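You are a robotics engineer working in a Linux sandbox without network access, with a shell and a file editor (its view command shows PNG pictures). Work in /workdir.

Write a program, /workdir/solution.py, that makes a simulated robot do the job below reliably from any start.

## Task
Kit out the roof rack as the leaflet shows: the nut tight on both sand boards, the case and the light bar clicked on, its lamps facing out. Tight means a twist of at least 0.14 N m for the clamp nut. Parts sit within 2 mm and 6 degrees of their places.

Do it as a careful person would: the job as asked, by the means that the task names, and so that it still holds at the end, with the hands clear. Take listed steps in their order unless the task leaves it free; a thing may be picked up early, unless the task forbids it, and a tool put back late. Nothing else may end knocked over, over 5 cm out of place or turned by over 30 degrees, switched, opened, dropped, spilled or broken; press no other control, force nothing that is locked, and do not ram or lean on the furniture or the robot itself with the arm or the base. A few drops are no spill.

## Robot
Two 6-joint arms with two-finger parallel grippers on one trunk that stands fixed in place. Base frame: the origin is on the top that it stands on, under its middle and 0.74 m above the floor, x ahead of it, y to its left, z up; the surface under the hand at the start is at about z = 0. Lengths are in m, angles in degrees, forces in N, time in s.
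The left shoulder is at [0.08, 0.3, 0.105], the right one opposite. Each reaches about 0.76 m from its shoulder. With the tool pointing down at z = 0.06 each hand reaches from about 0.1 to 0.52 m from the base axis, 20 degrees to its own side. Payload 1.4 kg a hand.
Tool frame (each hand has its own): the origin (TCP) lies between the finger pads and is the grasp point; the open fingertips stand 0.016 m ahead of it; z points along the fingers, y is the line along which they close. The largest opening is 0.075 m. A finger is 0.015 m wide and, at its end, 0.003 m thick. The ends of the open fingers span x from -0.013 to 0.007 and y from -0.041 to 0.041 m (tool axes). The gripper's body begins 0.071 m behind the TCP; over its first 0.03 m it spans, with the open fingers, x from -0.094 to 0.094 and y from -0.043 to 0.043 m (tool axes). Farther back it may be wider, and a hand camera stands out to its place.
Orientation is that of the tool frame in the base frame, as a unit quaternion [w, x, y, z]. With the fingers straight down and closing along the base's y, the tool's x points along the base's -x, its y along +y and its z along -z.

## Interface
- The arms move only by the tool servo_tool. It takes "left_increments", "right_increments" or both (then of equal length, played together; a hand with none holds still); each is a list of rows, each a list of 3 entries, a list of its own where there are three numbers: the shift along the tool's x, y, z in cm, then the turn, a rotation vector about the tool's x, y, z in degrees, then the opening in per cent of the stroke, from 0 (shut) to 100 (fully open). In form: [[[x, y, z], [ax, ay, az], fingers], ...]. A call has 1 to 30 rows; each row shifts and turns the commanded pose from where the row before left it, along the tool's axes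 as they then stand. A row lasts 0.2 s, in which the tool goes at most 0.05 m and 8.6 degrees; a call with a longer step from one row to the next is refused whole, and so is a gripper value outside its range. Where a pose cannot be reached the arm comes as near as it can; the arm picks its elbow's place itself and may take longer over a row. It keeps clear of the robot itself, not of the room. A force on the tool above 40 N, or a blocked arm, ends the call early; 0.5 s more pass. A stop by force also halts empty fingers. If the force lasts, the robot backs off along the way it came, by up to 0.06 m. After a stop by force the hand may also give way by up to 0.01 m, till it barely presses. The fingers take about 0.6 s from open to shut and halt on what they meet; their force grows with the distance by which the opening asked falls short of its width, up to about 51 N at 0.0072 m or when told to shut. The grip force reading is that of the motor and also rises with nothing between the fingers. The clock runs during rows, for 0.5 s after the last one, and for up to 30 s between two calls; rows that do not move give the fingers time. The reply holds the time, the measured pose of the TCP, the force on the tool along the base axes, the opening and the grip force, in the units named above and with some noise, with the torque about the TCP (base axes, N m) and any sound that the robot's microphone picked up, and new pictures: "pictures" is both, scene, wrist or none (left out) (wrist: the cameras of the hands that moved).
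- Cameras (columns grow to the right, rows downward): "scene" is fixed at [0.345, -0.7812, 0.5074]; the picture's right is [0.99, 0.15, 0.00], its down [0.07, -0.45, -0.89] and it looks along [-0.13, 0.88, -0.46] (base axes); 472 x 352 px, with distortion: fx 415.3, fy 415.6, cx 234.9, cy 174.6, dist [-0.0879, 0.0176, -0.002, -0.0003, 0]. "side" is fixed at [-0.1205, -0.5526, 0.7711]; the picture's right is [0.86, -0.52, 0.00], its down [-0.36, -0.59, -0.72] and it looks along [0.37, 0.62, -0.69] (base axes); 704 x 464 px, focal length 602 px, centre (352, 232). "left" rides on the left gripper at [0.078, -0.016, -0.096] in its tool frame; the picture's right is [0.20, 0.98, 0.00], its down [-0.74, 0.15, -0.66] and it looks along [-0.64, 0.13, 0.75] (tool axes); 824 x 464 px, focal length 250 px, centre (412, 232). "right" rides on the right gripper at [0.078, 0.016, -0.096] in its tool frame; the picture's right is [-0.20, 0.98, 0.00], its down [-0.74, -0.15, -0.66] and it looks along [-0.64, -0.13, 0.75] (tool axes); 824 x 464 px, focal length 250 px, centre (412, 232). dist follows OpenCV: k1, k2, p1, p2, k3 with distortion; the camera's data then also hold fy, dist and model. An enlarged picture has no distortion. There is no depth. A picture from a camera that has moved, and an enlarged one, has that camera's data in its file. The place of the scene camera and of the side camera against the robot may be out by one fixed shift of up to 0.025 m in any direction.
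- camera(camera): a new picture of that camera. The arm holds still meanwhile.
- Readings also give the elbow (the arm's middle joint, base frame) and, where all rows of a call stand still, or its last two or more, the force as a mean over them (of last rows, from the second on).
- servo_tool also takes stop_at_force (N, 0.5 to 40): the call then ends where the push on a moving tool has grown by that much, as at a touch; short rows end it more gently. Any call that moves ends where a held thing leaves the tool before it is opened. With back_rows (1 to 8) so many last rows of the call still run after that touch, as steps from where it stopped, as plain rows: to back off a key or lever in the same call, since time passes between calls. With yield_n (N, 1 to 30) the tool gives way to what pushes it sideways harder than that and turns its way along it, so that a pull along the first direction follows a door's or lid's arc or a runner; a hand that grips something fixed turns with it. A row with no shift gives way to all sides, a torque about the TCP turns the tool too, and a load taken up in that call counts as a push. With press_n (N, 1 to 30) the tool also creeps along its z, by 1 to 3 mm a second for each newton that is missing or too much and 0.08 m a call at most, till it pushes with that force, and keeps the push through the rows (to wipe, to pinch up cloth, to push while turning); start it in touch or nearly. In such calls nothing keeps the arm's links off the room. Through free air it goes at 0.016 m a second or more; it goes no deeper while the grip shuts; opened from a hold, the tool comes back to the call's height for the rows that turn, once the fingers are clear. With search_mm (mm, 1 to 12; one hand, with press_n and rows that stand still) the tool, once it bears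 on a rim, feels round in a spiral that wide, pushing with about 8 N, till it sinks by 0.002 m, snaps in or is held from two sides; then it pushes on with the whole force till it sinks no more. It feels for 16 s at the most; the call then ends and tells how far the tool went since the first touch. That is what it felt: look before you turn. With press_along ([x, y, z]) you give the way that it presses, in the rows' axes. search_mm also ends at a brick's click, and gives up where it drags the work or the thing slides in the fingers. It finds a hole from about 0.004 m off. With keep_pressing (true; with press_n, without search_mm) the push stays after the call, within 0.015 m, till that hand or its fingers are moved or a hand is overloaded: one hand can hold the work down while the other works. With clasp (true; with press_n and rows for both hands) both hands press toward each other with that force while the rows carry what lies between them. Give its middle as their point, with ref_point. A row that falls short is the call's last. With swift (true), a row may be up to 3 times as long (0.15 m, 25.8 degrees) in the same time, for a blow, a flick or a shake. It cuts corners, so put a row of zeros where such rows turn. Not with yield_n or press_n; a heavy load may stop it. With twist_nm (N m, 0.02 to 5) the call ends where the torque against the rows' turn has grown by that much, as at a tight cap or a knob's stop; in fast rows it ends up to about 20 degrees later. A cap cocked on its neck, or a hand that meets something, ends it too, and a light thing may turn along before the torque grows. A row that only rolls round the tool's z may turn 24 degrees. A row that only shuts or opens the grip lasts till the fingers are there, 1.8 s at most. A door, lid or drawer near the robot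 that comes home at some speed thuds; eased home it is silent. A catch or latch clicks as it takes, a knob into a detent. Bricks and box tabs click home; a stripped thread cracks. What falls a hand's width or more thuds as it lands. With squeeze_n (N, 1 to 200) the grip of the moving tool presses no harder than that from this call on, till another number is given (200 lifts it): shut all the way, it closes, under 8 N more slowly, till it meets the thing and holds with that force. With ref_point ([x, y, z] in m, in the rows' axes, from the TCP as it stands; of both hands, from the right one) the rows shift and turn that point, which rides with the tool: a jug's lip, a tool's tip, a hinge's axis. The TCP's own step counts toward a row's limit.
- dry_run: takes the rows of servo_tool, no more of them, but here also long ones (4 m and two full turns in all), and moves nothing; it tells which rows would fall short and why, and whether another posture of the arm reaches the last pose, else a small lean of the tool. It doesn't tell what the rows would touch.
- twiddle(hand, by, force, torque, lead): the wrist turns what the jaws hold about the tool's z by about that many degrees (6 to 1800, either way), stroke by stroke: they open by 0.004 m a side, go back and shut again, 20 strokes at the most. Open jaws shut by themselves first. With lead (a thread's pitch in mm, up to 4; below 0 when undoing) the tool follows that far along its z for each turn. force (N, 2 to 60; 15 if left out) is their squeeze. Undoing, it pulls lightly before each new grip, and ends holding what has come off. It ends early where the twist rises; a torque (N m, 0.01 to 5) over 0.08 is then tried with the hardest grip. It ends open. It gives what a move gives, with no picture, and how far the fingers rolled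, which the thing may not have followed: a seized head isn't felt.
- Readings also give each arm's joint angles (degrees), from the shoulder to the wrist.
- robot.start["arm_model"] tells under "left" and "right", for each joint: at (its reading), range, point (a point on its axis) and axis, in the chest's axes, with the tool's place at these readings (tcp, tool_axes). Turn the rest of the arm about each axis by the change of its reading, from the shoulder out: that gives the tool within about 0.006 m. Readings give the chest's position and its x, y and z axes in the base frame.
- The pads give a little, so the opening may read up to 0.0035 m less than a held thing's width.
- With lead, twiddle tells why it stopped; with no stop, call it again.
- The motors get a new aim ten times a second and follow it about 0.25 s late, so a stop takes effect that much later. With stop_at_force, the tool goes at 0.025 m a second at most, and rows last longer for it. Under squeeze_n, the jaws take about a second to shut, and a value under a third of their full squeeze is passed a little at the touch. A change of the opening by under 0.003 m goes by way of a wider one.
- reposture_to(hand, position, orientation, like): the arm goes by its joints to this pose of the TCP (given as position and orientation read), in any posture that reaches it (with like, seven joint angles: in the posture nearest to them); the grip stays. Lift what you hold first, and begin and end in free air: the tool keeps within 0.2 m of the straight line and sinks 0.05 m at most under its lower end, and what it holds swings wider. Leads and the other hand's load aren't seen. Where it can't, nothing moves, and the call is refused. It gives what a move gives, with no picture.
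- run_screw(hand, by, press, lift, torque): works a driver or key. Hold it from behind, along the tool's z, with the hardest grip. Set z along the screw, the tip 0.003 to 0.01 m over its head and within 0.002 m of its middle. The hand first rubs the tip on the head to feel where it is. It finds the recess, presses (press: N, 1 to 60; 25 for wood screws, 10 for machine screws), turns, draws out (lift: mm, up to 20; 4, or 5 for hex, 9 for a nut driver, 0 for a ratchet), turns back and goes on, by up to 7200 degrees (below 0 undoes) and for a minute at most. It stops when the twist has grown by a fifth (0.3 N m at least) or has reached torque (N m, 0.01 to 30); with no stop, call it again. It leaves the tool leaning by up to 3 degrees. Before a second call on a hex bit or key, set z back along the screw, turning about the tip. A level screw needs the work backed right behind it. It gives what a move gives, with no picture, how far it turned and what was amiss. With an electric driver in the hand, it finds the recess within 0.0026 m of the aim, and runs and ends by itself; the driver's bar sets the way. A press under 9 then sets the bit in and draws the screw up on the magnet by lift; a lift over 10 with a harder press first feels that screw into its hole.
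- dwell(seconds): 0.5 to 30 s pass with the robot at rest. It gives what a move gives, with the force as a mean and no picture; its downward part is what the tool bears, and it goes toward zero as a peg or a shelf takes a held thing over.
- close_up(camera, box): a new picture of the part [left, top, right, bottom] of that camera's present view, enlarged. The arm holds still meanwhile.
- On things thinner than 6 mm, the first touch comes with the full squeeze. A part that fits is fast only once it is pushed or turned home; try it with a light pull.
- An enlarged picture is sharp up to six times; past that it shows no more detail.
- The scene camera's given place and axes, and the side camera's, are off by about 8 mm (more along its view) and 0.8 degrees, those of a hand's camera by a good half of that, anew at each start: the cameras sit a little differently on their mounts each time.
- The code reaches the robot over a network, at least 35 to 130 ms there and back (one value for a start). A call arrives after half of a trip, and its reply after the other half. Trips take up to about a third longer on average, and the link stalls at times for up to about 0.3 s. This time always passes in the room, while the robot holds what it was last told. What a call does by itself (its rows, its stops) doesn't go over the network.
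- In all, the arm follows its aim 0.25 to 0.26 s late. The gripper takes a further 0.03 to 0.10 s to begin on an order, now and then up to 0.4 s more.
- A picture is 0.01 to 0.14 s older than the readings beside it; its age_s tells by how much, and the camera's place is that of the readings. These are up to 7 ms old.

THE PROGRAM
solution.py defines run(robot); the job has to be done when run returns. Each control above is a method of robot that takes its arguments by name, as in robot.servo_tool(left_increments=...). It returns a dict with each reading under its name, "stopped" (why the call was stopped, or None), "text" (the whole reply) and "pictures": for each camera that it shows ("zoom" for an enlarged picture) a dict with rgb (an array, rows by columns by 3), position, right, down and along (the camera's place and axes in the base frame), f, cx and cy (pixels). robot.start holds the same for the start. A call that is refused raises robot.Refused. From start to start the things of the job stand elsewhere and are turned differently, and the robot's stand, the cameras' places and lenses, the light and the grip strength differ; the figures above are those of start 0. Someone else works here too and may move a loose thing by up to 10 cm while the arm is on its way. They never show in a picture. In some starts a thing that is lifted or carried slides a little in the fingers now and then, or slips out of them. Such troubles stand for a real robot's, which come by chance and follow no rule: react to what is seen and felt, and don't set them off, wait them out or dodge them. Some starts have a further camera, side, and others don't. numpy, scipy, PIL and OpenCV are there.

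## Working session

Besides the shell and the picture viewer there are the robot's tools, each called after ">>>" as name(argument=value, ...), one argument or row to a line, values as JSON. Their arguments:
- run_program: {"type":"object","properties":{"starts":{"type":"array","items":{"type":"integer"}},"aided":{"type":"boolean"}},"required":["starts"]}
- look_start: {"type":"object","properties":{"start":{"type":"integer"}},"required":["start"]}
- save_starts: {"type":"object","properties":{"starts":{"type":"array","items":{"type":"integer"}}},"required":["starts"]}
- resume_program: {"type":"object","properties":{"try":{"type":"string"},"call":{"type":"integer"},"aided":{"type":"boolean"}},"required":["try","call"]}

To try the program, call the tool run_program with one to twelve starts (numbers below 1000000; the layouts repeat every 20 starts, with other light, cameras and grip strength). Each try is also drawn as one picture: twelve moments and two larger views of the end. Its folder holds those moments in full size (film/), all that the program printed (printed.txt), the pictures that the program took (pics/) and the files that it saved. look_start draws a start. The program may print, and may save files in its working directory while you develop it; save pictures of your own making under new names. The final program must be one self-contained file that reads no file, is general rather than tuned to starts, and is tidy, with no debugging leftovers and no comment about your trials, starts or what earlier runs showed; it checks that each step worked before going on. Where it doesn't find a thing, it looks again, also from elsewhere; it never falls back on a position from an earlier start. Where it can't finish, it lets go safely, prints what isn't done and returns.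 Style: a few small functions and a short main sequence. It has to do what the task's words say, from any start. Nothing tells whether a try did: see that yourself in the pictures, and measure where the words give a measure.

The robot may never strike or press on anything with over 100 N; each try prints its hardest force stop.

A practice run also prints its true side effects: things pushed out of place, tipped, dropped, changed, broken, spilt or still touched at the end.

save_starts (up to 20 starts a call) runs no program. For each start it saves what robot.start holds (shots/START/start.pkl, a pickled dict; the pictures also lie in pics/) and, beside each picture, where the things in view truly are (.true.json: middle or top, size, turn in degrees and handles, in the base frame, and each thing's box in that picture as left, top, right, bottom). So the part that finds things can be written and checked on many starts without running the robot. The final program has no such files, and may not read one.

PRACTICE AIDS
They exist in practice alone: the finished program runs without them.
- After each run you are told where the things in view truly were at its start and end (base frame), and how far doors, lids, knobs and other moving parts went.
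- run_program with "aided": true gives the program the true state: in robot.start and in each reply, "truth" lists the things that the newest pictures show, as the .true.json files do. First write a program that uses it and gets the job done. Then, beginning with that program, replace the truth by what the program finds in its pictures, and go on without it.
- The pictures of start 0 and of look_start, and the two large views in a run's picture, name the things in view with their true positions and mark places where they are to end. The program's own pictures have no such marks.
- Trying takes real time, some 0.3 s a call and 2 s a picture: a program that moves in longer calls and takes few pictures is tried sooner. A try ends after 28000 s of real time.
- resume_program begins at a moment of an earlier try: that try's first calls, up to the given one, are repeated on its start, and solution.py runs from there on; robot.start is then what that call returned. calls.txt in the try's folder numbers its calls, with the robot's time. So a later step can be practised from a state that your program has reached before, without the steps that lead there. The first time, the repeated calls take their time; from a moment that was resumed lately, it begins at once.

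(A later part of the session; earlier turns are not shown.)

```bash
cd /workdir && cat src/e_scene.py src/f_plan.py
```

```text
# --------------------------------------------------------------- the scene

ARM_ERROR = np.array([.7, .7, .7, 2.5, 2.5, 2.5])


class Scene:
    """What is known of the table: the rack, the leaflets and the parts."""

    def __init__(self, arms):
        self.arms, self.parts = arms, kit()
        self.rack, self.leaflets, self.board_rest, self.sightings, self.room = None, [], [], [], 0

    def things(self, but=None):
        """The shapes that stand on the table, with their poses."""
        things = [(part.shape, part.pose) for part in self.parts if part.pose is not None]
        things += self.board_rest if any(part.fallen for part in self.parts) else self.rests_under_boards()
        things += [(LEAFLET, T) for T in self.leaflets] + [(TRUNK, np.eye(4))]
        things += [(RACK, self.rack)] if self.rack is not None else []
        return [thing for thing in things if thing[0] is not but]

    def rests_under_boards(self):
        return [(BOARD_REST, board.pose) for board in self.parts[:2]
                if board.pose is not None and 4 < board.pose[2, 3] < 22 and tilt_of(board.pose) < 5]

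    def arms_near(self, T):
        return sorted(self.arms, key=lambda arm: np.linalg.norm(T[:2, 3] - arm.base))

    def find_rack(self, shots):
        """Takes the darkest area of the deck's size for the rack, and fits it in each picture."""
        if self.rack is None:
            dark = 0
            for plan, shown in (shot.view(self.things()).from_above() for shot in shots):
                dark += shown * np.sign(np.percentile(plan.mean(2)[shown], 80) - .55 - plan.mean(2))
            deck = cv2.blur(np.clip(dark, -1, 1), (252 // CELL, 162 // CELL)) - (TABLE_GRID[..., 0] < 120)
            guess = upright(*TABLE_GRID.reshape(-1, 3)[deck.argmax(), :2] - (42, -20))
        else:
            guess = self.rack
        for shot in shots:
            guesses = [guess @ upright(0, 0, 0, yaw) for yaw in (0, -8, 8)]
            view, frame = shot.view(self.things(RACK)), upright(*shot.tool[:3, 3])
            fit = match(view, RACK_ROUGH, guesses, (9, 9, 6, 2.5, 2.5, 4), frame, 1500)
            if fit.share > .7 and fit.support > 200:
                self.sightings.append((shot.arm, shot.joints, inv(shot.tool) @ fit.pose))
        if self.sightings:
            self.calibrate(guess)

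    def calibrate(self, guess):
        """Fits the rack's place and the joints' offsets to all sightings of the rack."""
        def misfit(x):
            rack, offsets = upright(*x[:2], 0, x[2]), dict(zip(self.arms, x[3:].reshape(2, 6)))
            misses = [twist(inv(arm.forward(joints + offsets[arm])[0]) @ rack @ inv(seen)) / (1.5, 1.5, 1.5, .5, .5, .5)
                      for arm, joints, seen in self.sightings]
            return np.r_[np.ravel(misses), x[3:] / np.tile(ARM_ERROR, 2)]

        x = least_squares(misfit, np.r_[guess[:2, 3], yaw_of(guess), np.zeros(12)], loss="soft_l1", f_scale=2).x
        self.rack = upright(*x[:2], 0, x[2])
        for arm, offsets in zip(self.arms, x[3:].reshape(2, 6)):
            arm.offsets = offsets

    def find_leaflets(self, shots):
        """Fits leaning sheets along the back of the table."""
        guesses = [self.rack @ upright(215, y) for y in range(-150, 800, 90)]
        fits = [match(view, LEAFLET, guesses, (20, 35, 3, 1, 1, 4), tries=500)
                for view in (shot.view([(RACK, self.rack)]) for shot in shots)]
        for fit in sorted(fits, key=evidence, reverse=True):
            if evidence(fit) > 20 and all(apart(fit.pose, other) > 380 for other in self.leaflets):
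                self.leaflets.append(upright(*fit.pose[:2, 3], 0, yaw_of(fit.pose)))

    def ground(self, points):
        """The height of the deck or the table under the points."""
        return DECK * (np.abs(apply(inv(self.rack), points)[..., :2] - (42, -20)) < (84, 129)).all(-1)

    def spot(self, shots, parts):
        """Gives each of the parts the best of its fits in the pictures, and notes where the table is bare."""
        fits, grid = {part: [] for part in parts}, TABLE_GRID.copy()
        if any(part.fallen for part in parts):
            grid[..., 2] += self.ground(grid)
        for part in parts:
            part.last, part.pose = part.last if part.pose is None else part.pose, None
        for shot in shots:
            view = shot.view(self.things())
            plan, shown = view.from_above(grid)
            edges = cv2.morphologyEx(cv2.medianBlur(plan, 5), cv2.MORPH_GRADIENT, np.ones((3, 3))).max(2) > .2
            new = cv2.morphologyEx(np.uint8(edges & (self.room > 12)), cv2.MORPH_CLOSE, np.ones((11, 11)))
            self.room = np.maximum(self.room, CELL * cv2.distanceTransform(np.uint8(shown & ~edges), cv2.DIST_L2, 3))
            for part in parts:
                guesses = product(part.hints(plan, shown, new), part.rests)
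                fits[part] += [fit for at, rest in guesses if (fit := self.fit(part, view, at, rest))]
        for part in parts:
            for fit in sorted(fits[part], key=evidence, reverse=True):
                if self.vacant(part, fit.pose) and all(apart(fit.pose, T) > 20 for T in part.mistaken):
                    part.pose = fit.pose
                    break

    def fit(self, part, view, at, rest):
        """A part's fit near a hint as it rests in one way, if it is a fair one. A fallen part may lean on something."""
        ground, length = self.ground(at[:3, 3]), part.size[0]
        yaws = range(0, 360 if tilt_of(rest) else 360 // len(part.turns), 180 if length > 100 else 45)
        guesses = [at @ upright(0, 0, ground * 1.1, yaw) @ rest for yaw in (yaws if length > 25 or tilt_of(rest) else [0])]
        spread, restarts = ((7, 7, 5, 10, 10, 14), 30) if ground or part.fallen else ((7, 7, 2, 1, 1, 14), 0)
        fit = match(view, part.outline(rest), guesses, spread, tries=300, restarts=restarts)
        at = self.confirmed(part, view, fit.pose) if fit.share > .78 and fit.seen > .45 else None
        return None if at is None else fit._replace(pose=at)

    def confirmed(self, part, view, at):
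        return part.confirmed(view, at, np.median(self.bare(apply(at, part.shape.skin))))

    def bare(self, points):
        """How far each of the points has been seen to be from anything on the table."""
        cells = np.clip((points - TABLE_GRID[0, 0])[:, :2] // CELL, 0, np.subtract(self.room.shape, 1))
        return self.room[tuple(cells.astype(int).T)]

    def bare_spots(self, part, rest, near):
        """Poses on the rack's table at which a part has room to rest and to come down on its foot, the nearest first."""
        areas = cv2.connectedComponents(np.uint8(self.room > 12))[1]
        table = np.isin(areas, areas[np.linalg.norm(TABLE_GRID - apply(self.rack, (42, -20, 0)), axis=2) < 220])
        cells = TABLE_GRID[::18, ::18][(table & (self.room > 25))[::18, ::18]]
        spots = [upright(x, y, 0, yaw) for x, y, _ in cells for yaw in range(0, 360, 60)
                 if 150 < x < 480 and abs(y) < 560 and all(np.hypot(*arm.base - (x, y)) > 190 for arm in self.arms)]
        things = self.things(part.shape) + self.board_rest
        for spot in sorted(spots, key=lambda spot: apart(spot, near)):
            skin = apply(spot, np.vstack([part.shape.skin, apply(rest, part.shape.skin)]))
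            if self.bare(skin).min() > 12 and all(shape.distance(apply(inv(T), skin)) > 15 for shape, T in things):
                yield spot @ rest

    def vacant(self, part, at):
        """Whether nothing is at a pose that could be taken for the part: another part, or a piece of the rack."""
        ends = apply(at, part.shape.bounds.mean(0) + np.outer((-1, 0, 1), (max(part.size[0] / 2 - 16, 0), 0, 0)))
        others = [other for other in self.parts if other is not part and other.pose is not None]
        gaps = [max(other.shape.distance(apply(inv(other.pose), [end])) for end in ends) - (.5 if other.done else 10)
                for other in others]
        return (ends[1, 2] > self.ground(ends[1]) - 8 and min(gaps, default=1) > 0
                and (part.tones or apart(at, self.rack @ upright(*RING)) > 20))


# ---------------------------------------------------------------- planning

CARRY, TIP = 135, 15.7
PARK = -50, 280, 200, 0, 15
GAPS = 22, 18, 14, 10
Plan = namedtuple("Plan", "score arm grasp width goal")
GIVES = sorted(product(range(-24, 25, 6), range(0, 13, 2)), key=lambda give: abs(give[0] + 1) + 2 * give[1])


def clearance(things, tool, opening, held=None):
    """How near the hand and its load come to the things."""
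    points = [fingers(round(opening)).skin, WRIST.skin] + ([apply(held.pose, held.part.shape.skin)] if held else [])
    points = apply(tool, np.vstack(points))
    table = (points[:, 2] + 5 - np.linalg.norm(points - tool[:3, 3], axis=1) / 10).min()
    return min([table, *(shape.distance(apply(inv(T), points)) for shape, T in things)])


def widest(things, tool, width):
    """The opening of the fingers round a part of this width, as wide as the things near by allow."""
    openings = [min(width + extra, STROKE) for extra in GAPS]
    return next((opening for opening in openings if clearance(things, tool, opening) > 3), openings[-1])


def ascent(arm, T):
    """Stations from a pose up to the carrying height, leaning and drawing in or out where the arm must."""
    stations, given, radial = [], np.zeros(2), upright(*T[:3, 3], arm.bearing(T))
    foot = apply(T @ arm.held.pose, arm.held.part.shape.skin)[:, 2].min() if arm.held else CARRY
    for rise in np.arange(0, max(CARRY - T[2, 3], CARRY - 50 - foot, 0) + 15, 20):
        for shift, lean in given + GIVES:
            joints = arm.solve(radial @ pose((shift, 0, rise), (0, -lean, 0)) @ inv(radial) @ T, .3)
            if joints is not None and (arm.room(joints) > 10 or not rise):
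                stations.append(joints)
                given = np.array([shift, lean])
                break
    return stations


def travel(scene, arm, T):
    """Takes the tool up, over everything and down to a pose, with the other arm out of the way."""
    for other in scene.arms:
        if other is not arm and apart(other.tool, other.polar(*PARK)) > 40:
            cross(scene, other, other.polar(*PARK))
    cross(scene, arm, T)


def cross(scene, arm, T):
    up, down, things = ascent(arm, arm.tool) or [arm.joints], ascent(arm, T)[::-1], scene.things()
    if not down:
        raise Trouble("a pose is out of reach")
    ends = [(arm.bearing(E) * arm.inward, wrap(yaw_of(E @ DOWN) - arm.bearing(E)) * arm.inward) for E in (arm.tool, T)]
    detours = [[]] + [[arm.solve(arm.polar(bearing, radius, z, np.clip(roll, -105, 105), 12)) for bearing, roll in ends]
                      for radius, z in ((300, 170), (240, 190), (170, 190))]
    routes = [[up[-1], *detour, down[0]] for detour in detours if all(joints is not None for joints in detour)]
    margins = [min(22, *(min(clearance(things, arm.pose_at(joints), arm.width, arm.held), arm.room(joints) + 10)
                         for joints in arm.path(route[1:], 10, route[0]))) for route in routes]
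    for _, route in sorted(zip(margins, routes), key=lambda pair: -pair[0]):
        if arm.passes(stations := up[1:] + route[1:] + down[1:]):
            return arm.move(stations)
    arm.bar(down[-1])
    raise Trouble(f"the {arm.side} arm has no free way")


def aims(arm, target, rolls):
    """Poses of the tool at a target: the upright ones first, and of those the ones with the earliest roll."""
    bearing, radius = arm.bearing(target) * arm.inward, np.linalg.norm(target[:2, 3] - arm.base)
    return [arm.polar(bearing, radius, target[2, 3], roll, lean) for lean in (0, 15, -15, 30, -30, 45) for roll in rolls]


def outlook(scene, arm, target, distance, rolls):
    """A pose of the tool that points at a target from a distance; if it can, the camera looks past the robot."""
    for margin, aim in product((20, -np.inf), aims(arm, target, rolls)):
        T = backed(aim, distance)
        if (TRUNK.distance(np.linspace((T @ arm.mount)[:3, 3], target[:3, 3], 12)) > margin
                and arm.solve(T, 5) is not None and clearance(scene.things(), T, STROKE) > 15):
            return T
    return None


def ways_to_hold(arms, part):
    """The grips on a part at each lean of the hand; those that were used before score less."""
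    leans = sorted({side * lean for side in (1, -1) for lean in part.leans})
    for yaws, width, height, along, merit, roll in part.grips:
        rolled = np.degrees(np.arctan2(*part.pose[2, 1::-1])) if len(yaws) > 2 and tilt_of(part.pose) > 7 else 0
        base = inv(part.shape.lying((roll, 0, 0))) if roll else np.eye(4)
        for arm, yaw, lean in product(arms, yaws, leans):
            level, depth = height + 5 + 4 * abs(np.sin(np.radians(lean))), 5
            if part.on_side and abs(lean) > 40:
                level, depth = min(level, part.size[2] - 4), 4 if abs(lean) == 90 or part.thread else 1.5
            grasp = backed(base @ upright(along, 0, level, yaw + rolled) @ pose(turn=(0, lean, 0)) @ DOWN, TIP - depth)
            used = sum(plan.arm is arm and off(plan.grasp, grasp).max() < 4 for plan in part.used)
            yield Plan(merit - 3 * used, arm, grasp, width, None)


def aloft(T, width):
    """Whether the hand comes from above and keeps off the table."""
    return tilt_of(T @ DOWN) < 72 and clearance([], T, width) > 1


def rated(scene, part, plans, at, setting):
    """The plans whose hand can take a part from a pose or set it there; the best keep far from things and limits."""
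    things, kept = scene.things(part.shape), []
    for plan in plans:
        T = at @ plan.grasp
        if not aloft(T, plan.width) or clearance(things, T, plan.width) < -.5:
            continue
        ends = T, raised(T, 32) if setting else backed(T, part.over)
        stations = list(takewhile(lambda joints: joints is not None, map(plan.arm.solve, ends)))
        if len(stations) == 2 and (clear := min(clearance(things, end, plan.width + 9) for end in ends)) > 1:
            clear = clear if setting else max(0, clearance(things, T, min(plan.width + GAPS[0], STROKE)))
            low_view = max(0, T[2, 3] + 60 - (T @ plan.arm.mount)[2, 3]) / (4 if setting else 10)
            wrist = apply(T, WRIST.skin)
            crowded = np.max(65 - wrist[scene.bare(wrist) < 9, 2], initial=0)
            strain = tilt_of(T @ DOWN) / 12 + (stations[0][5] / 100) ** 2 + low_view + crowded / 3
            score = min(clear, 7) + min(18, *map(plan.arm.slack, stations)) / 3 - strain
            kept.append(plan._replace(score=plan.score + score, goal=at if setting else plan.goal))
    return kept


def best_of(plans):
    return max(plans, key=lambda plan: plan.score, default=Plan(-np.inf, *[None] * 4))


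def settled(part):
    """A part's pose, levelled and not below the table."""
    at = levelled(part.pose)
    return raised(at, max(0, -apply(at, part.shape.skin)[:, 2].min()))


def stops(scene, part, at, ways, goals):
    """How a part may be put down on its way: as it then rests, as it ends, the grips that lead on, and at what cost."""
    onward = [plan for goal in goals[:2] for plan in rated(scene, part, ways, goal, True)]
    onward = sorted(onward, key=lambda plan: -plan.score)[:80]
    yield np.eye(4), np.eye(4), onward, 6
    if tilt_of(at) > 30:
        yield from ((rest, np.eye(4), onward, 8) for rest in part.upended)
        righting = [way for way in ways if any(aloft(rest @ way.grasp, way.width) for rest in [np.eye(4), *part.upended])]
        yield from ((part.shape.lying(twist(side)[3:] * 1.15), side, righting[::5], 8) for side in part.sides if tilt_of(at) > 150)
        yield *[part.shape.lying(twist(at)[3:])] * 2, righting, 20


def plan_move(scene, part, goals):
    """The best way to take a part to one of the goals, or else to a bare spot from which it can be taken there.

    A toppled part is first stood up, or tipped over, on a bare spot; failing that, it is laid where that can be done."""
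    ways, at = list(ways_to_hold(scene.arms, part)), settled(part)
    picks = rated(scene, part, ways, at, False)
    best = best_of(plan for goal in goals if tilt_of(at) < 30 for plan in rated(scene, part, picks, goal, True))
    for rest, end, onward, cost in stops(scene, part, at, ways, goals) if picks and best.score < 12 else ():
        fitting = [plan for plan in picks if aloft(rest @ plan.grasp, plan.width)]
        for tried, spot in enumerate(islice(scene.bare_spots(part, rest, at), 300 if fitting and onward else 0)):
            if best.score > 22 - cost - tried / 10:
                break
            first = best_of(rated(scene, part, fitting, spot, True))
            if first.score - cost > best.score:
                second = best_of(rated(scene, part, onward, spot @ inv(rest) @ end, False))
                best = best_of([best, first._replace(score=min(first.score, second.score) - cost)])
    return best


def free_shifts(things, part):
    """The shifts along which a part can slide without coming up against anything."""
    def gaps(shift):
        skin = apply(part.pose, part.shape.skin) + shift
        return np.concatenate([shape.distances(apply(inv(T), skin)) for shape, T in things])

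    least = np.minimum(gaps(0), 4) - 1.5
    for way in circle(2, 0, n=12):
        steps = takewhile(lambda shift: (gaps(shift) > least).all(), np.outer(range(5, 81, 5), unit(way)))
        yield from islice(steps, 5, None, 5)


def touches(scene, part, shift):
    """The arms, with the poses of their shut fingers on top of a part, that can slide it by a shift."""
    things, ends = scene.things(part.shape), np.outer((0, .5, 1, 0), shift) + np.outer((0, 0, 0, 25), (0, 0, 1))
    for along, arm in product(np.multiply((0, .3, -.3), part.size[0]), scene.arms_near(part.pose)):
        for aim in aims(arm, part.summit(along), (0, 45, -45, 90, -90)):
            tools = [pose(end) @ backed(aim, TIP) for end in ends]
            if all(clearance(things, T, 0) > 2 and arm.solve(T) is not None for T in tools):
                yield arm, tools[0]


def plan_drag(scene, part):
    """The way to slide a part under the fingertips to where it is best picked up; each time another way.

    A part on its side is slid towards its foot, which may tip it upright."""
    ways, plans = list(ways_to_hold(scene.arms, part)), []
    for shift in free_shifts(scene.things(part.shape), part):
        for arm, touch in islice(touches(scene, part, shift), 1):
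            picks = [plan.score for plan in rated(scene, part, ways[::2], pose(shift) @ settled(part), False)]
            repeats = sum(unit(shift) @ unit(earlier) > .8 for earlier in part.drags)
            cost = np.linalg.norm(shift) / 25 + 6 * repeats + 10 * unit(shift) @ part.pose[:3, 2]
            plans.append(Plan(max(picks, default=-20) + min(len(picks), 60) / 10 - cost, arm, touch, 0, shift))
    return best_of(plans)
```

```bash
cd /workdir && cat src/g_job.py
```

```text
# ----------------------------------------------------------------- looking

SURVEY = ((-15, 250, 75), (15, 280, 75), (45, 250, 75), (75, 200, 75), (45, 250, 0), (45, 250, -100),
          (15, 280, -75), (-15, 250, 0), (-15, 280, -75), (-35, 220, -110))
SWINGS = 0, 7, -7, 14, -3
GRASPED, SLIDING = (4, .7, 4, 1.5, 8, 1.5), (4, .03, 4, .1, 8, .1)


def sweep(scene, swing):
    """Pictures of the whole table from both hands."""
    shots = []
    for arm in scene.arms:
        for bearing, radius, roll in SURVEY:
            travel(scene, arm, arm.polar(bearing + swing, radius, 205, roll, 15))
            shots.append(arm.shoot())
    return shots


def rack_views(scene):
    """Pictures of the rack from near by."""
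    shots = []
    for arm, roll in product(scene.arms, (-70, 0, 70)):
        T = outlook(scene, arm, scene.rack @ upright(30, -20, DECK), 130, (roll, roll / 2))
        if T is not None:
            travel(scene, arm, T)
            shots.append(arm.shoot())
    return shots


def survey(scene):
    """Finds the rack, the leaflets and the parts, and learns the joints' offsets from the rack."""
    shots = []
    for swing in SWINGS[:3]:
        shots += sweep(scene, swing)
        scene.find_rack(shots)
        if scene.rack is not None:
            break
    else:
        raise Trouble("the rack was not found")
    scene.find_leaflets(shots)
    nearer = rack_views(scene)
    scene.find_rack(nearer)
    scene.leaflets = []
    scene.find_leaflets(shots)
    scene.spot(shots + nearer, scene.parts)
    scene.board_rest = scene.rests_under_boards()


def around(shape, T, margin):
    return apply(T, list(product(*(shape.bounds + [[-margin], [margin]]).T)))


def measure(scene, arm, part, spread, guesses=None, tilt=1.5):
    """Fits a part, near its pose or any of the guesses, in an enlarged picture; returns the view if the part is there.

    Failing that, it allows for glare and for a part that leans on something."""
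    shot = arm.shoot(around(part.shape, part.pose, 2 * spread + 3))
    guesses, tilt = guesses or [part.pose], max(tilt, 1.5 * spread * part.fallen)
    for lenient, tilt, least in ((spread < 4, tilt, .78), (True, tilt, .72), (True, 12, .66)):
        view = shot.view(scene.things(part.shape), lenient)
        fit = match(view, part.outline(part.pose), guesses, (spread, spread, min(spread, 4), tilt, tilt, 1.5 * spread), restarts=60)
        if fit.share > least and fit.seen > .3:
            part.pose = fit.pose
            return view
    return None


def approach(scene, part):
    """Takes an open hand to where it sees a part from near by and from aslant, each time from another side."""
    side, part.looks = (0, 70, -70)[part.looks % 3], part.looks + 1
    for arm in scene.arms_near(part.pose):
        aslant = (yaw_of(part.pose) + 45 - arm.bearing(part.pose)) * arm.inward
        rolls = sorted(range(-105, 106, 15), key=lambda roll: abs(wrap(roll - aslant, 90)) + abs(roll - side) / 8)
        if (T := outlook(scene, arm, part.summit(), 90 if part.fallen else 65, rolls)) is not None:
            travel(scene, arm, T)
            if part.fallen:
                arm.grip(STROKE)
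            return arm
    return None


def inspect(scene, part):
    """Follows a part to where it lies now and measures it; returns the arm that sees it."""
    for _ in range(2):
        if not (arm := approach(scene, part)):
            return None
        expected = part.pose
        scene.spot([arm.shoot()], [part])
        part.pose = levelled(expected if part.pose is None else part.pose)
        if apart(part.pose, expected) < 40:
            break
    view = measure(scene, arm, part, 4, part.doubts())
    if view is None or (at := scene.confirmed(part, view, part.pose) if part.fallen else part.pose) is None:
        return None
    part.pose = scene.rack @ inv(look_at_rack(scene, arm, at)) @ at if scene.ground(at[:3, 3]) else at
    return arm if scene.vacant(part, part.pose) else None


def find(scene, part):
    """Makes sure where a part is, searching the table if need be; returns the arm that sees it."""
    while part.pose is None or not (arm := inspect(scene, part) or inspect(scene, part)):
        if part.searches == len(SWINGS):
            raise Trouble(f"the {part.name} was not found")
        part.mistaken = [*part.mistaken, part.pose] if part.searches and part.pose is not None else []
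        part.searches += 1
        part.fallen |= part.searches > 1
        shots = sweep(scene, SWINGS[-part.searches]) + rack_views(scene)
        scene.spot(shots, [other for other in scene.parts if other is part or other.pose is None])
    part.mistaken = []
    return arm


def look_at_load(scene, arm, spread=SLIDING):
    """Measures how the held part sits in the fingers, where it may have slid; tells whether it is seen."""
    shape = arm.held.part.outline(arm.tool @ arm.held.pose)
    view = arm.shoot(around(shape, arm.tool @ arm.held.pose, 6)).view(scene.things(), lenient=True)
    fit = match(view, shape, [arm.tool @ arm.held.pose], spread, arm.tool, restarts=120)
    if fit.share > .65:
        arm.held = arm.held._replace(pose=inv(arm.tool) @ fit.pose)
    return fit.share > .65


def look_at_rack(scene, arm, near):
    """Where the rack stands, as this hand sees it from here round a pose."""
    load = [(arm.held.part.shape, arm.tool @ arm.held.pose)] if arm.held else []
    for size in (170, 400):
        view = arm.shoot(near[:3, 3] + rect(size, size, 0)).view(scene.things(RACK) + load)
        fit = match(view, RACK, [scene.rack], (4, 4, 3, 1.2, 1.2, 1.5), upright(*near[:3, 3]), restarts=30)
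        if fit.share > .72:
            return fit.pose
    raise Trouble("the rack is not seen")


def look_at_place(scene, arm, place):
    return look_at_rack(scene, arm, scene.rack @ place) @ place


def look_at_both(scene, arm, place):
    if not look_at_load(scene, arm):
        raise Trouble(f"the {arm.held.part.name} is not seen in the fingers")
    return look_at_place(scene, arm, place)


# ---------------------------------------------------------------- handling

STROKE_ROLL = 108
LAG = 15  # A hand that rubs trails its command by about this much.


def pick(scene, part, plan):
    arm, grasp = plan.arm, levelled(part.pose) @ plan.grasp
    arm.opening = opening = widest(scene.things(part.shape), grasp, plan.width)
    part.used, part.misses = [*part.used, plan], part.misses + 1
    travel(scene, arm, backed(grasp, part.over + 8))
    for spread in (6, 2, 2):
        if not measure(scene, arm, part, spread):
            raise Trouble(f"the {part.name} is no longer there")
        aim = backed(levelled(part.pose) @ plan.grasp, part.over)
        if (off(arm.tool, aim) < (1.5, 3, 2)).all():
            break
        arm.settle(aim, 1.2)
    arm.move(arm.line(backed(aim, -part.over)), 2, arm.solve(backed(aim, (inv(arm.tool) @ aim)[2, 3]), 0))
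    arm.squeeze(part.squeeze)
    if abs(arm.width - plan.width) > 4.5:
        arm.grip(opening)
        arm.withdraw(backed(arm.tool, part.over + 8))
        raise Trouble(f"the fingers missed the {part.name}")
    arm.held, part.pose = Held(part, inv(plan.grasp), arm.width, False), None
    arm.move(arm.line(backed(arm.tool, part.over + 8)), 3)
    look_at_load(scene, arm, GRASPED)
    part.misses = 0


def drag(scene, part):
    """Slides a part that the fingers cannot take to where they can."""
    _, arm, touch, _, shift = plan_drag(scene, part)
    if arm is None:
        raise Trouble(f"the {part.name} is out of reach")
    part.drags, part.misses, part.fallen, arm.opening = [*part.drags, shift], 0, True, 0
    travel(scene, arm, raised(touch, 20))
    arm.settle(raised(touch, 10), 2)
    arm.press(4, 10)
    arm.press(4, int((np.linalg.norm(shift) + LAG) / 3), 3 * unit(shift))
    part.pose = pose(shift) @ part.pose
    arm.withdraw(raised(arm.tool, 30))


def let_go(scene, arm):
    """Eases the push, opens the fingers as far as there is room, and draws them up along their faces."""
    arm.press(1, 4)
    held, arm.held = arm.held, None
    held.part.pose = arm.tool @ held.pose
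    arm.grip(widest(scene.things(held.part.shape), arm.tool, arm.width))
    arm.withdraw(arm.tool @ pose(unit(arm.tool[2, :3] * (1, 0, 1)) * (held.part.over + 12)))


def set_aside(scene, arm, goal):
    travel(scene, arm, raised(goal @ inv(arm.held.pose), 25))
    look_at_load(scene, arm)
    arm.settle(raised(goal @ inv(arm.held.pose), 7), 2)
    arm.press(3, 10)
    let_go(scene, arm)


def align(scene, arm, place):
    """Brings the held part just above the mount of a place."""
    for _ in range(4):
        above = look_at_both(scene, arm, place) @ upright(0, 0, arm.held.part.entry + 4)
        before = off(arm.tool @ arm.held.pose, above)
        if (before > (.9, 3, 1.5)).any():
            arm.settle(above @ inv(arm.held.pose), .8)
        if (before < (3, 6, 3)).all() and (off(arm.tool @ arm.held.pose, above) < (1, 4, 1.5)).all():
            break


def seat(scene, arm, place):
    """Lowers the held part onto its mount; where it misses, lifts it and aims against the miss."""
    part, aim = arm.held.part, place
    travel(scene, arm, raised(scene.rack @ place @ inv(arm.held.pose), part.entry + 14))
    for _ in range(6):
        align(scene, arm, aim)
        for force in (5, 10, 16) if part.clicks else (5, 9):
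            arm.press(force, 12)
            x, y, z = (inv(look_at_both(scene, arm, place)) @ arm.tool @ arm.held.pose)[:3, 3]
            tips_below = -apply(inv(arm.held.pose), fingers(round(arm.width)).skin)[:, 2].min()
            if z - part.thread < max(3.5, tips_below + 2.5) and (arm.held.clicked or not part.clicks):
                return
            if np.hypot(x, y) > 1.6:
                break
        aim = aim @ upright(*np.clip((-x / 2, -y / 2), -1, 1))
        arm.press(1, 4)
        arm.withdraw(raised(arm.tool, part.entry + 16 - z))
    raise Trouble(f"the {part.name} does not go onto its mount")


def tighten(scene, arm, nut):
    """Runs the nut down in strokes of the wrist, until it stays at the foot of the stud and resists or slips."""
    firm = low = 0
    hand = upright(0, 0, nut.grips[0].height + TIP, arm.bearing(nut.pose) + STROKE_ROLL - yaw_of(nut.pose)) @ DOWN
    arm.opening = 55
    travel(scene, arm, raised(nut.pose @ hand, 22))
    foot = look_at_place(scene, arm, nut.place)[2, 3]
    for _ in range(30):
        if not measure(scene, arm, nut, 2):
            raise Trouble("the clamp nut is not on its stud")
        nut.pose = upright(*nut.pose[:3, 3], yaw_of(nut.pose))
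        arm.settle(nut.pose @ hand, 1.5)
        arm.squeeze(48)
        stopped = arm.servo([np.r_[0, 0, 0, 0, 0, 2 * STROKE_ROLL / 15]] * 15, press_n=3, twist_nm=.35)
        low = low + 1 if nut.pose[2, 3] < foot + 1.5 else 0
        firm = firm + 1 if low and (stopped or arm.reply[arm.side + "_torque"][2] > .22) else 0
        arm.grip(55)
        arm.withdraw(raised(arm.tool, 26))
        if firm == 3 or low == 8:
            return
        arm.move([arm.solve(raised(nut.pose @ hand, 26))])
    raise Trouble("the clamp nut does not get tight")


def sits(scene, arm, part, place):
    """Whether a part is seen in its place on the rack."""
    before, part.pose = part.pose, (goal := look_at_place(scene, arm, place))
    there = measure(scene, arm, part, 2, tilt=5) and (off(part.pose, goal) < (3, 3.2, 5.5)).all()
    part.pose = before
    return there


def mount(scene, part):
    """Takes a part to its place, or to a bare spot from which it can be taken there."""
    arm = find(scene, part)
    place = min(part.places, key=lambda place: off(part.pose, scene.rack @ place).sum())
    near = (off(part.pose, scene.rack @ place) < (5, part.thread + 3, 20)).all()
    if not near or part.clicks or not (part.thread or sits(scene, arm, part, place)):
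        plan = plan_move(scene, part, [scene.rack @ place for place in part.places])
        if plan.arm is None or part.misses > 2 - part.fallen:
            return drag(scene, part)
        pick(scene, part, plan)
        if not scene.ground(plan.goal[:3, 3]):
            return set_aside(scene, plan.arm, plan.goal)
        arm, place = plan.arm, inv(scene.rack) @ plan.goal
        seat(scene, arm, place)
        let_go(scene, arm)
    if part.thread:
        tighten(scene, arm := scene.arms_near(part.pose)[0], part)
    if not (part.clicks or sits(scene, arm, part, place)):
        part.fallen = True
        raise Trouble(f"the {part.name} does not sit in its place")
    part.pose, part.done = scene.rack @ place, True


def put_down(scene, arm):
    """Frees a hand: its load goes to a bare spot near by, or else down where it is."""
    part, way = arm.held.part, Plan(0, arm, inv(arm.held.pose), arm.held.width, None)
    spots = (spot for rest in part.rests for spot in scene.bare_spots(part, rest, arm.tool))
    plan = best_of(islice((plan for spot in spots for plan in rated(scene, part, [way], spot, True)), 10))
    if not (plan.arm and attempt(set_aside, scene, arm, plan.goal)) and arm.held:
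        arm.press(3, 30)
        let_go(scene, arm)


def attempt(step, scene, *arguments):
    try:
        step(scene, *arguments)
        return True
    except (Trouble, scene.arms[0].robot.Refused) as trouble:
        print(trouble)
        return False


def run(robot):
    scene = Scene([Arm(robot, "right"), Arm(robot, "left")])
    if any(attempt(survey, scene) for _ in range(2)):
        for part in scene.parts:
            for _ in range(16):
                if not part.done:
                    attempt(mount, scene, part)
                for arm in scene.arms:
                    if arm.held:
                        attempt(put_down, scene, arm)
            if not part.done:
                break
    for arm in scene.arms:
        attempt(cross, scene, arm, arm.polar(*PARK))
    undone = [part.name for part in scene.parts if not part.done]
    print("Not done: " + ", ".join(undone) if undone else "The rack is kitted out.")
```

```bash
cd /workdir && cat src/z_dev.py x_drop.py ed.py p2.sh bench.py t83.py
```

```text
# ======================= development only =======================
import pickle as _pickle, time as _time, traceback as _tb, os as _os, json as _json
np.set_printoptions(precision=1, suppress=True, linewidth=220)
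_CFG = {}
_DEV = dict(n=0, k=0, t0=_time.time(), view=None)


def _log(*a):
    with open('log.txt', 'a') as f:
        print(f"[{_DEV['n']}|{_time.time() - _DEV['t0']:.0f}s]", *a, file=f)


def _pack(r):
    r = dict(r)
    r['pictures'] = {k: {**p, 'rgb': cv2.imencode('.png', p['rgb'])[1]} for k, p in r.get('pictures', {}).items()}
    return r


def _unpack(r):
    r = dict(r)
    r['pictures'] = {k: {**p, 'rgb': cv2.imdecode(p['rgb'], 1)} for k, p in r.get('pictures', {}).items()}
    return r


def _read(path):
    out = []
    with open(path, 'rb') as f:
        try:
            while True: out.append(_pickle.load(f))
        except EOFError: return out


class _Done(BaseException): pass


class _Robot:
    def __init__(s, robot, replay=()):
        s.real, s.replay, s.f = robot, list(replay), open('log.pkl', 'wb')
        s.Refused = robot.Refused if robot else RuntimeError
        s.start = _unpack(s.replay.pop(0)[2]) if s.replay else robot.start
        _pickle.dump(('start', {'n': _DEV['n']}, _pack(s.start)), s.f)

    def __getattr__(s, name):
        def call(**kw):
            _DEV['n'] += 1
            if s.replay:
                nm, _, r = s.replay.pop(0)
                if nm != name: raise RuntimeError(f'replay diverged at {_DEV["n"]}: {nm} vs {name}')
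                r = _unpack(r)
            elif s.real is None: raise _Done()
            else: r = getattr(s.real, name)(**kw)
            _pickle.dump((name, kw, _pack(r)), s.f); s.f.flush()
            _DEV['reply'] = r
            for t in r.get('truth') or (): _DEV.setdefault('truth', {})[t['name'], round(t['centre'][0] * 25), round(t['centre'][1] * 25)] = _DEV['n'], t
            extra = {k: v for k, v in kw.items() if 'increments' not in k and k not in ('camera', 'box', 'press_along') and (k, v) != ('seconds', .5)}
            if extra or r.get('stopped') or 'heard' in r['text'] or 'reach' in r['text']:
                keep = [l for l in r['text'].split('\n') if not l.startswith(('left_', 'right_', 'chest', 'time:')) and 'joints allow' not in l]
                _log('   CALL', name, extra, 't', r.get('time'), [(r[h + '_position'], r[h + '_wrist_force'], r[h + '_torque'][2], r[h + '_joint angles'][-1]) for h in ('left', 'right') if h + '_increments' in kw and name != 'dry_run'], '| stopped:', r.get('stopped'), '|', ' / '.join(keep)[:700])
            return r
        return call


def _overlay(view, shape, T, tag):
    im = np.ascontiguousarray((255 * (view.rgb / 255.) ** .7).astype(np.uint8))
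    l = Outline(view, shape, T)
    if len(l.point):
        o, suit = l.crossings(2); ok = ((np.abs(o) < 1.2) & (suit > .15)).any(1)
        for p, good in zip(l.pixel, ok):
            cv2.circle(im, tuple(int(round(c)) for c in p * 16), 20, (0, 255, 0) if good else (255, 0, 255), -1, cv2.LINE_AA, 4)
    cv2.putText(im, f"{_DEV['n']} {tag}", (5, 22), 0, .7, (255, 255, 0), 2)
    cv2.imwrite(f"ov_{_DEV['n']:04d}_{tag}.jpg", im[..., ::-1])


def _trace(name, show):
    inner = globals()[name]
    def outer(*a, **k):
        try: r = inner(*a, **k)
        except Trouble as e:
            _log('  !', name, e); raise
        show(r, *a, **k)
        return r
    globals()[name] = outer


def _keep(r, view, shape, *a, **k):
    _DEV['last'] = (view, shape, r)


def _fit(tag):
    v, shape, f = _DEV['last']; _overlay(v, shape, f.pose, tag)
    return f'{tag} share {f.share:.2f} n {f.support:.0f} seen {f.seen:.2f}'


def _brief(T): return None if T is None else twist(T)


_trace('refine', _keep); _trace('match', _keep)
_trace('measure', lambda r, sc, arm, part, *a, **k: _log('  ', _fit('measure'), _brief(_DEV['last'][2].pose), r is not None))
_trace('look_at_load', lambda r, sc, arm, *a: _log('  ', _fit('load'), 'tool in part', twist(inv(arm.held.pose) @ DOWN), 'w', round(arm.width, 1)))
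_trace('look_at_rack', lambda r, sc, arm, near: _sys._getframe(2).f_code.co_name == 'inspect' and _log('  ', _fit('rack')))
_trace('look_at_place', lambda r, sc, arm, place: _log('  ', _fit('rack'), twist(inv(sc.rack @ place) @ r), *(['LOAD AT', twist(inv(r) @ arm.tool @ arm.held.pose)] if arm.held else [])))
import sys as _sys
_trace('off', lambda r, T, goal: _sys._getframe(2).f_code.co_name in ('pick', 'align', 'sits') and _log('     off', twist(inv(goal) @ T)))
_trace('plan_move', lambda p, sc, part, goals: _log('PLAN', part.name, _brief(part.pose), round(p.score, 1), p.arm and (p.arm.side, twist(p.grasp @ DOWN), _brief(p.goal))))
_trace('plan_drag', lambda p, sc, part: _log('DRAG', part.name, _brief(part.pose), round(p.score, 1), p.arm and (p.arm.side, twist(p.grasp @ DOWN), p.goal)))
_trace('survey', lambda r, sc: _log('SURVEY rack', _brief(sc.rack), 'sightings', [sum(s[0] is a for s in sc.sightings) for a in sc.arms], [a.offsets for a in sc.arms], [twist(T)[[0, 1, 5]] for T in sc.leaflets], *[f'\n     {p.name} {_brief(p.pose)}' for p in sc.parts]))
for _n in ('find', 'put_down', 'let_go', 'travel', 'pick', 'seat', 'sits', 'set_aside', 'inspect', 'tighten'):
    _trace(_n, lambda r, *a, _n=_n: _n in ('travel', 'let_go', 'find') or _log(' =', _n, getattr(r, 'side', r) if r is not None else ''))
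_settle, _move = Arm.settle, Arm.move


def _dev_move(arm, stations, stride=8, start=None):
    _move(arm, stations, stride, start)
    if stride < 5:
        aim = arm.pose_at(stations[-1])
        _log('       move', stride, 'miss', (arm.tool - aim)[:3, 3])


Arm.move = _dev_move
_run, _mount = run, mount


def mount(scene, part):
    state = dict(scene={k: v for k, v in vars(scene).items() if k not in ('arms', 'parts', 'sightings', 'board_rest')}, board_rest=[T for _, T in scene.board_rest],
                 sightings=[(a.side, j, T) for a, j, T in scene.sightings],
                 arms=[{k: getattr(a, k) for k in ('offsets', 'joints', 'width', 'opening', 'mount')} for a in scene.arms],
                 parts=[{k: getattr(p, k) for k in ('pose', 'done', 'mistaken', 'fallen', 'looks', 'searches')} for p in scene.parts])
    try: _pickle.dump(state, open(f"snap_{_DEV['n']}.pkl", 'wb'))
    except Exception as e: _log('snap failed', e)
    _log('#### MOUNT', part.name)
    return _mount(scene, part)


def _restore(scene):
    state = _pickle.load(open(f"{_CFG['run']}/snap_{_CFG['snap']}.pkl", 'rb'))
    vars(scene).update(state['scene']); scene.board_rest = [(BOARD_REST, T) for T in state['board_rest']]
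    scene.sightings = [([a for a in scene.arms if a.side == h][0], j, T) for h, j, T in state['sightings']]
    for o, d in zip(scene.arms + scene.parts, state['arms'] + state['parts']): vars(o).update(d)


def run(robot):
    replay = []
    if 'run' in _CFG:
        L = _read(_CFG['run'] + '/log.pkl'); first = L[0][1].get('n', 0); n = _DEV['n'] = _CFG.get('snap', 0)
        replay = L[:1] + L[1 + n - first:1 + _CFG.get('upto', n) - first]
        if n: globals()['survey'] = _restore
    try: _run(_Robot(robot, replay))
    except _Done: pass
    except Exception:
        _log(_tb.format_exc()); print(_tb.format_exc()[-600:])
    _log('END', _DEV.get('reply', {}).get('time'))


# ---- drop test: lets parts fall on their way, and goes on past parts that fail
_RND = {}
_NAMES = dict(board='sand board', nut='clamp nut', bar='light bar', case='model cargo case', box='model cool box', can='model jerry can', extinguisher='model extinguisher')


def _truth(part, since):
    return [(n, np.multiply(t['centre'], 1000), t.get('yaw'), t.get('tilt')) for n, t in _DEV.get('truth', {}).values()
            if t['name'] == _NAMES[part.name.split()[-1]] and n > since]


_servo = Arm.servo


def _dropping(arm, rows, **options):
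    if arm.held and arm.held.part.name in _RND['todo'] and len(rows) > 7 and _sys._getframe(3).f_code.co_name == 'cross':
        part = arm.held.part
        _RND['todo'].remove(part.name)
        k = _RND['r'].integers(1, len(rows) - 1)
        _servo(arm, rows[:k][:-2])
        arm.held = None
        inc = arm.increments(list(rows[:k][-2:]) + list(rows[k:k + 2]))
        for row in list(inc.values())[0][-2:]: row[2] = min(100, (arm.width + 12) / .75)
        arm.take(arm.robot.servo_tool(**inc)); arm.grip(0)
        part.pose, part.fallen, part.used, part.searches = upright(*arm.tool[:2, 3], DECK), True, [], 0
        _RND['at'] = _DEV['n']
        _log('DROPPED', part.name, arm.tool[:3, 3])
        raise Trouble(f"drop {part.name}")
    return _servo(arm, rows, **options)


Arm.servo = _dropping
_trace('find', lambda r, sc, part: part.fallen and _log('   FOUND', twist(part.pose), 'tilt', round(tilt_of(part.pose)), 'TRUTH', _truth(part, _DEV['n'] - 8)))


def _run(robot):
    scene = Scene([Arm(robot, "right"), Arm(robot, "left")])
    _RND['r'] = np.random.default_rng(int(robot.start['pictures']['left']['rgb'].sum()))
    _RND['todo'] = [p.name for p in scene.parts if _RND['r'].random() < _CFG.get('p', .5) and _CFG.get('only', '') in p.name] * _CFG.get('times', 1)
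    out = []; _RND['todo'] += _CFG.get('more', [])
    if attempt(survey, scene):
        for part in scene.parts[:_CFG.get('parts', 9)]:
            drop = part.name in _RND["todo"]; part.misses = _CFG.get("misses", 0)
            for k in range(_CFG.get("tries", 10)):
                if not part.done and part.searches < 2:
                    attempt(mount, scene, part)
                for arm in scene.arms:
                    if arm.held:
                        attempt(put_down, scene, arm)
            if drop or not part.done:
                _log('RESULT', part.name, 'dropped' * drop, part.done, _truth(part, _RND.get('at', 0)) if not part.done else '')
                out.append((part.name, part.done))
    for arm in scene.arms:
        attempt(cross, scene, arm, arm.polar(*PARK))
    print(out)


_sits = sits
tighten = lambda scene, arm, nut: None
sits = lambda scene, arm, part, place: bool(part.thread) or _sits(scene, arm, part, place)
def sub(f,a,b,n=1):
    p=f'/workdir/src/{f}.py';s=open(p).read();assert s.count(a)>=1,(f,a);assert n!=1 or s.count(a)==1,(f,a,s.count(a));open(p,'w').write(s.replace(a,b))
def fn(f,head,new):
    """replaces the function or method that starts with head"""
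    p=f'/workdir/src/{f}.py';L=open(p).read().split('\n');i=[k for k,l in enumerate(L) if l.lstrip().startswith(head)];assert len(i)==1,(head,i);i=i[0]
    ind=len(L[i])-len(L[i].lstrip());j=i+1
    while j<len(L) and (not L[j].strip() or len(L[j])-len(L[j].lstrip())>ind): j+=1
    while not L[j-1].strip(): j-=1
    L[i:j]=new.strip('\n').split('\n');open(p,'w').write('\n'.join(L))
#!/bin/bash
awk -F'[][|]' -v a=$2 -v b=$3 '$2>=a && $2<=b' runs/$1*/log.txt | sed 's/array//g; s/np.float64//g; s/  */ /g; s/|[0-9]*s\]//; s/| stopped: None |//' | grep -v "move 1.5\|CALL dwell" | cut -c1-${4:-150}
from devs import *
import lg
def unpack(r):
    r=dict(r);r['pictures']={k:{**p,'rgb':cv2.imdecode(p['rgb'],1)} for k,p in r.get('pictures',{}).items()};return r
class Bench:
    def __init__(s,run,snap):
        d=glob.glob(f'/workdir/runs/{run}*')[0];s.L=lg.read(run) if os.path.exists(d+'/log.pkl') else None
        class R: start=unpack(s.L[0][2]) if s.L else pickle.load(open(f"/workdir/shots/{int(d.split('start')[1])%20}/start.pkl",'rb'))
        s.scene=Scene([Arm(R,'right'),Arm(R,'left')]);s.restore(f'{d}/snap_{snap}.pkl')
    def restore(s,f):
        st=pickle.load(open(f,'rb'));vars(s.scene).update(st['scene']);s.scene.board_rest=[(BOARD_REST,T) for T in st.get('board_rest',[])]
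        for o,d in zip(s.scene.arms+s.scene.parts,st['arms']+st['parts']): vars(o).update(d)
    def shot(s,n):
        e=s.L[n];arm=[a for a in s.scene.arms if a.side==e[1]['camera']][0]
        k=n
        while k>0 and not (s.L[k] and (s.L[k][0]=='dwell' or s.L[k][0]=='servo_tool' and arm.side+'_increments' in s.L[k][1])): k-=1
        arm.take(s.L[k][2]);return Shot(arm,arm.joints,round(arm.width),list(unpack(e[2])['pictures'].values())[0])
def calib(make,par,free,obs,reaches=(6,6,4,3,2,2),prior=None,sig=3.):
    """obs: dict(views=[...],T,prior,spread,frame)"""
    par=dict(par);p0=dict(par);n=len(free)
    for reach in reaches:
        sh=make(par);D=[]
        for k in free:
            for e in (1e-4,-1e-4):
                s2=make({**par,k:par[k]+e})
                if s2.rows.shape==sh.rows.shape: break
            D.append((s2.rows-sh.rows)/e)
        D=np.array(D);H=np.eye(n)/sig**2;b=np.array([(p0[k]-par[k]) for k in free])/sig**2;tot=[];back=[];shares=[]
        for k,(v,s) in (prior or {}).items(): i=free.index(k);H[i,i]+=1/s**2;b[i]+=(v-par[k])/s**2
        for o in obs:
            Js=[];ms=[];ws=[];fr=o.get('frame',o['prior'])
            for v in o['views']:
                l=Outline(v,sh,o['T'])
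                if not len(l.point): continue
                R=int(round(reach*max(1,v.f/500)));off,suit=l.crossings(R);j=(suit*np.exp(-.5*(off/(R*.6))**2)).argmax(1);e=np.arange(len(j));m=off[e,j]
                Jp=((D[:,l.index,:3]*(l.out@o['T'][:3,:3])[None]).sum(2)+D[:,l.index,15])*l.gain
                Js.append(np.c_[Jp.T,l.slopes(fr)]);ms.append(m);ws.append(l.weight*suit[e,j]/(1+(m/(R*.5))**2)**2);shares.append(l.weight@((np.abs(m)<1.2)&(suit[e,j]>.15))/l.weight.sum())
            J=np.vstack(Js);m=np.concatenate(ms);w=np.concatenate(ws);A=J.T*w@J;c=J.T@(w*m)
            F=np.diag(1/np.square(o['spread']));A[n:,n:]+=F;c[n:]-=F@twist(inv(fr)@o['T']@inv(o['prior'])@fr)
            I=np.linalg.inv(A[n:,n:]);S=A[:n,n:]@I;H+=A[:n,:n]-S@A[n:,:n];b+=c[:n]-S@c[n:];tot.append(np.sqrt(w@m**2/w.sum()));back.append((o,I,c[n:],A[n:,:n],fr))
        d=np.linalg.solve(H,b)
        for k,x in zip(free,d): par[k]+=x
        for o,I,c,B,fr in back: e=I@(c-B@d);o['T']=fr@pose(e[:3],e[3:])@inv(fr)@o['T']
    sd=np.sqrt(np.diag(np.linalg.inv(H)))
    print('rms',np.round(np.mean(tot),3),'share',np.round(np.mean(shares),3),' '.join(f'{k}={par[k]:.2f}({s:.2f})' for k,s in zip(free,sd)))
    return par
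def hits(shape,obs):
    seen=np.zeros(len(shape.rows));good=seen.copy()
    for o in obs:
        for v in o['views']:
            l=Outline(v,shape,o['T'])
            if len(l.point):
                off,suit=l.crossings(2);seen[l.index]+=1;good[l.index]+=((np.abs(off)<1.2)&(suit>.15)).any(1)
    return seen,good
from bench import *
import sys
for run in sys.argv[1:]:
    snap=sorted(int(f.split('_')[-1][:-4]) for f in glob.glob(f'runs/{run}/snap_*'))[0]
    B=Bench(run,snap);sc=B.scene;nut,bar=sc.parts[2:4]
    for b in sc.parts[:2]: b.pose=sc.rack@b.place;b.done=True
    def show(part,tag,T):
        old=part.pose;part.pose=T;part.fallen=True;t=time.time();p=plan_move(sc,part,[sc.rack@q for q in part.places]);part.pose=old
        print(run[-2:],tag,T[:2,3],'%.1f %.1fs'%(p.score,time.time()-t),p.arm and (p.arm.side,'pick tilt',round(tilt_of(T@p.grasp@DOWN)),'put',round(tilt_of(p.goal@p.grasp@DOWN)),p.goal[:2,3],round(tilt_of(p.goal))))
    show(nut,'stud',sc.rack@nut.place@nut.OVER)
    for yaw in (0,100,200): show(nut,'rim',upright(*nut.pose[:2,3],0,yaw)@nut.sides[0])
    for side in bar.sides: show(bar,'bar',upright(*bar.pose[:2,3],0,yaw_of(bar.pose))@side)
```

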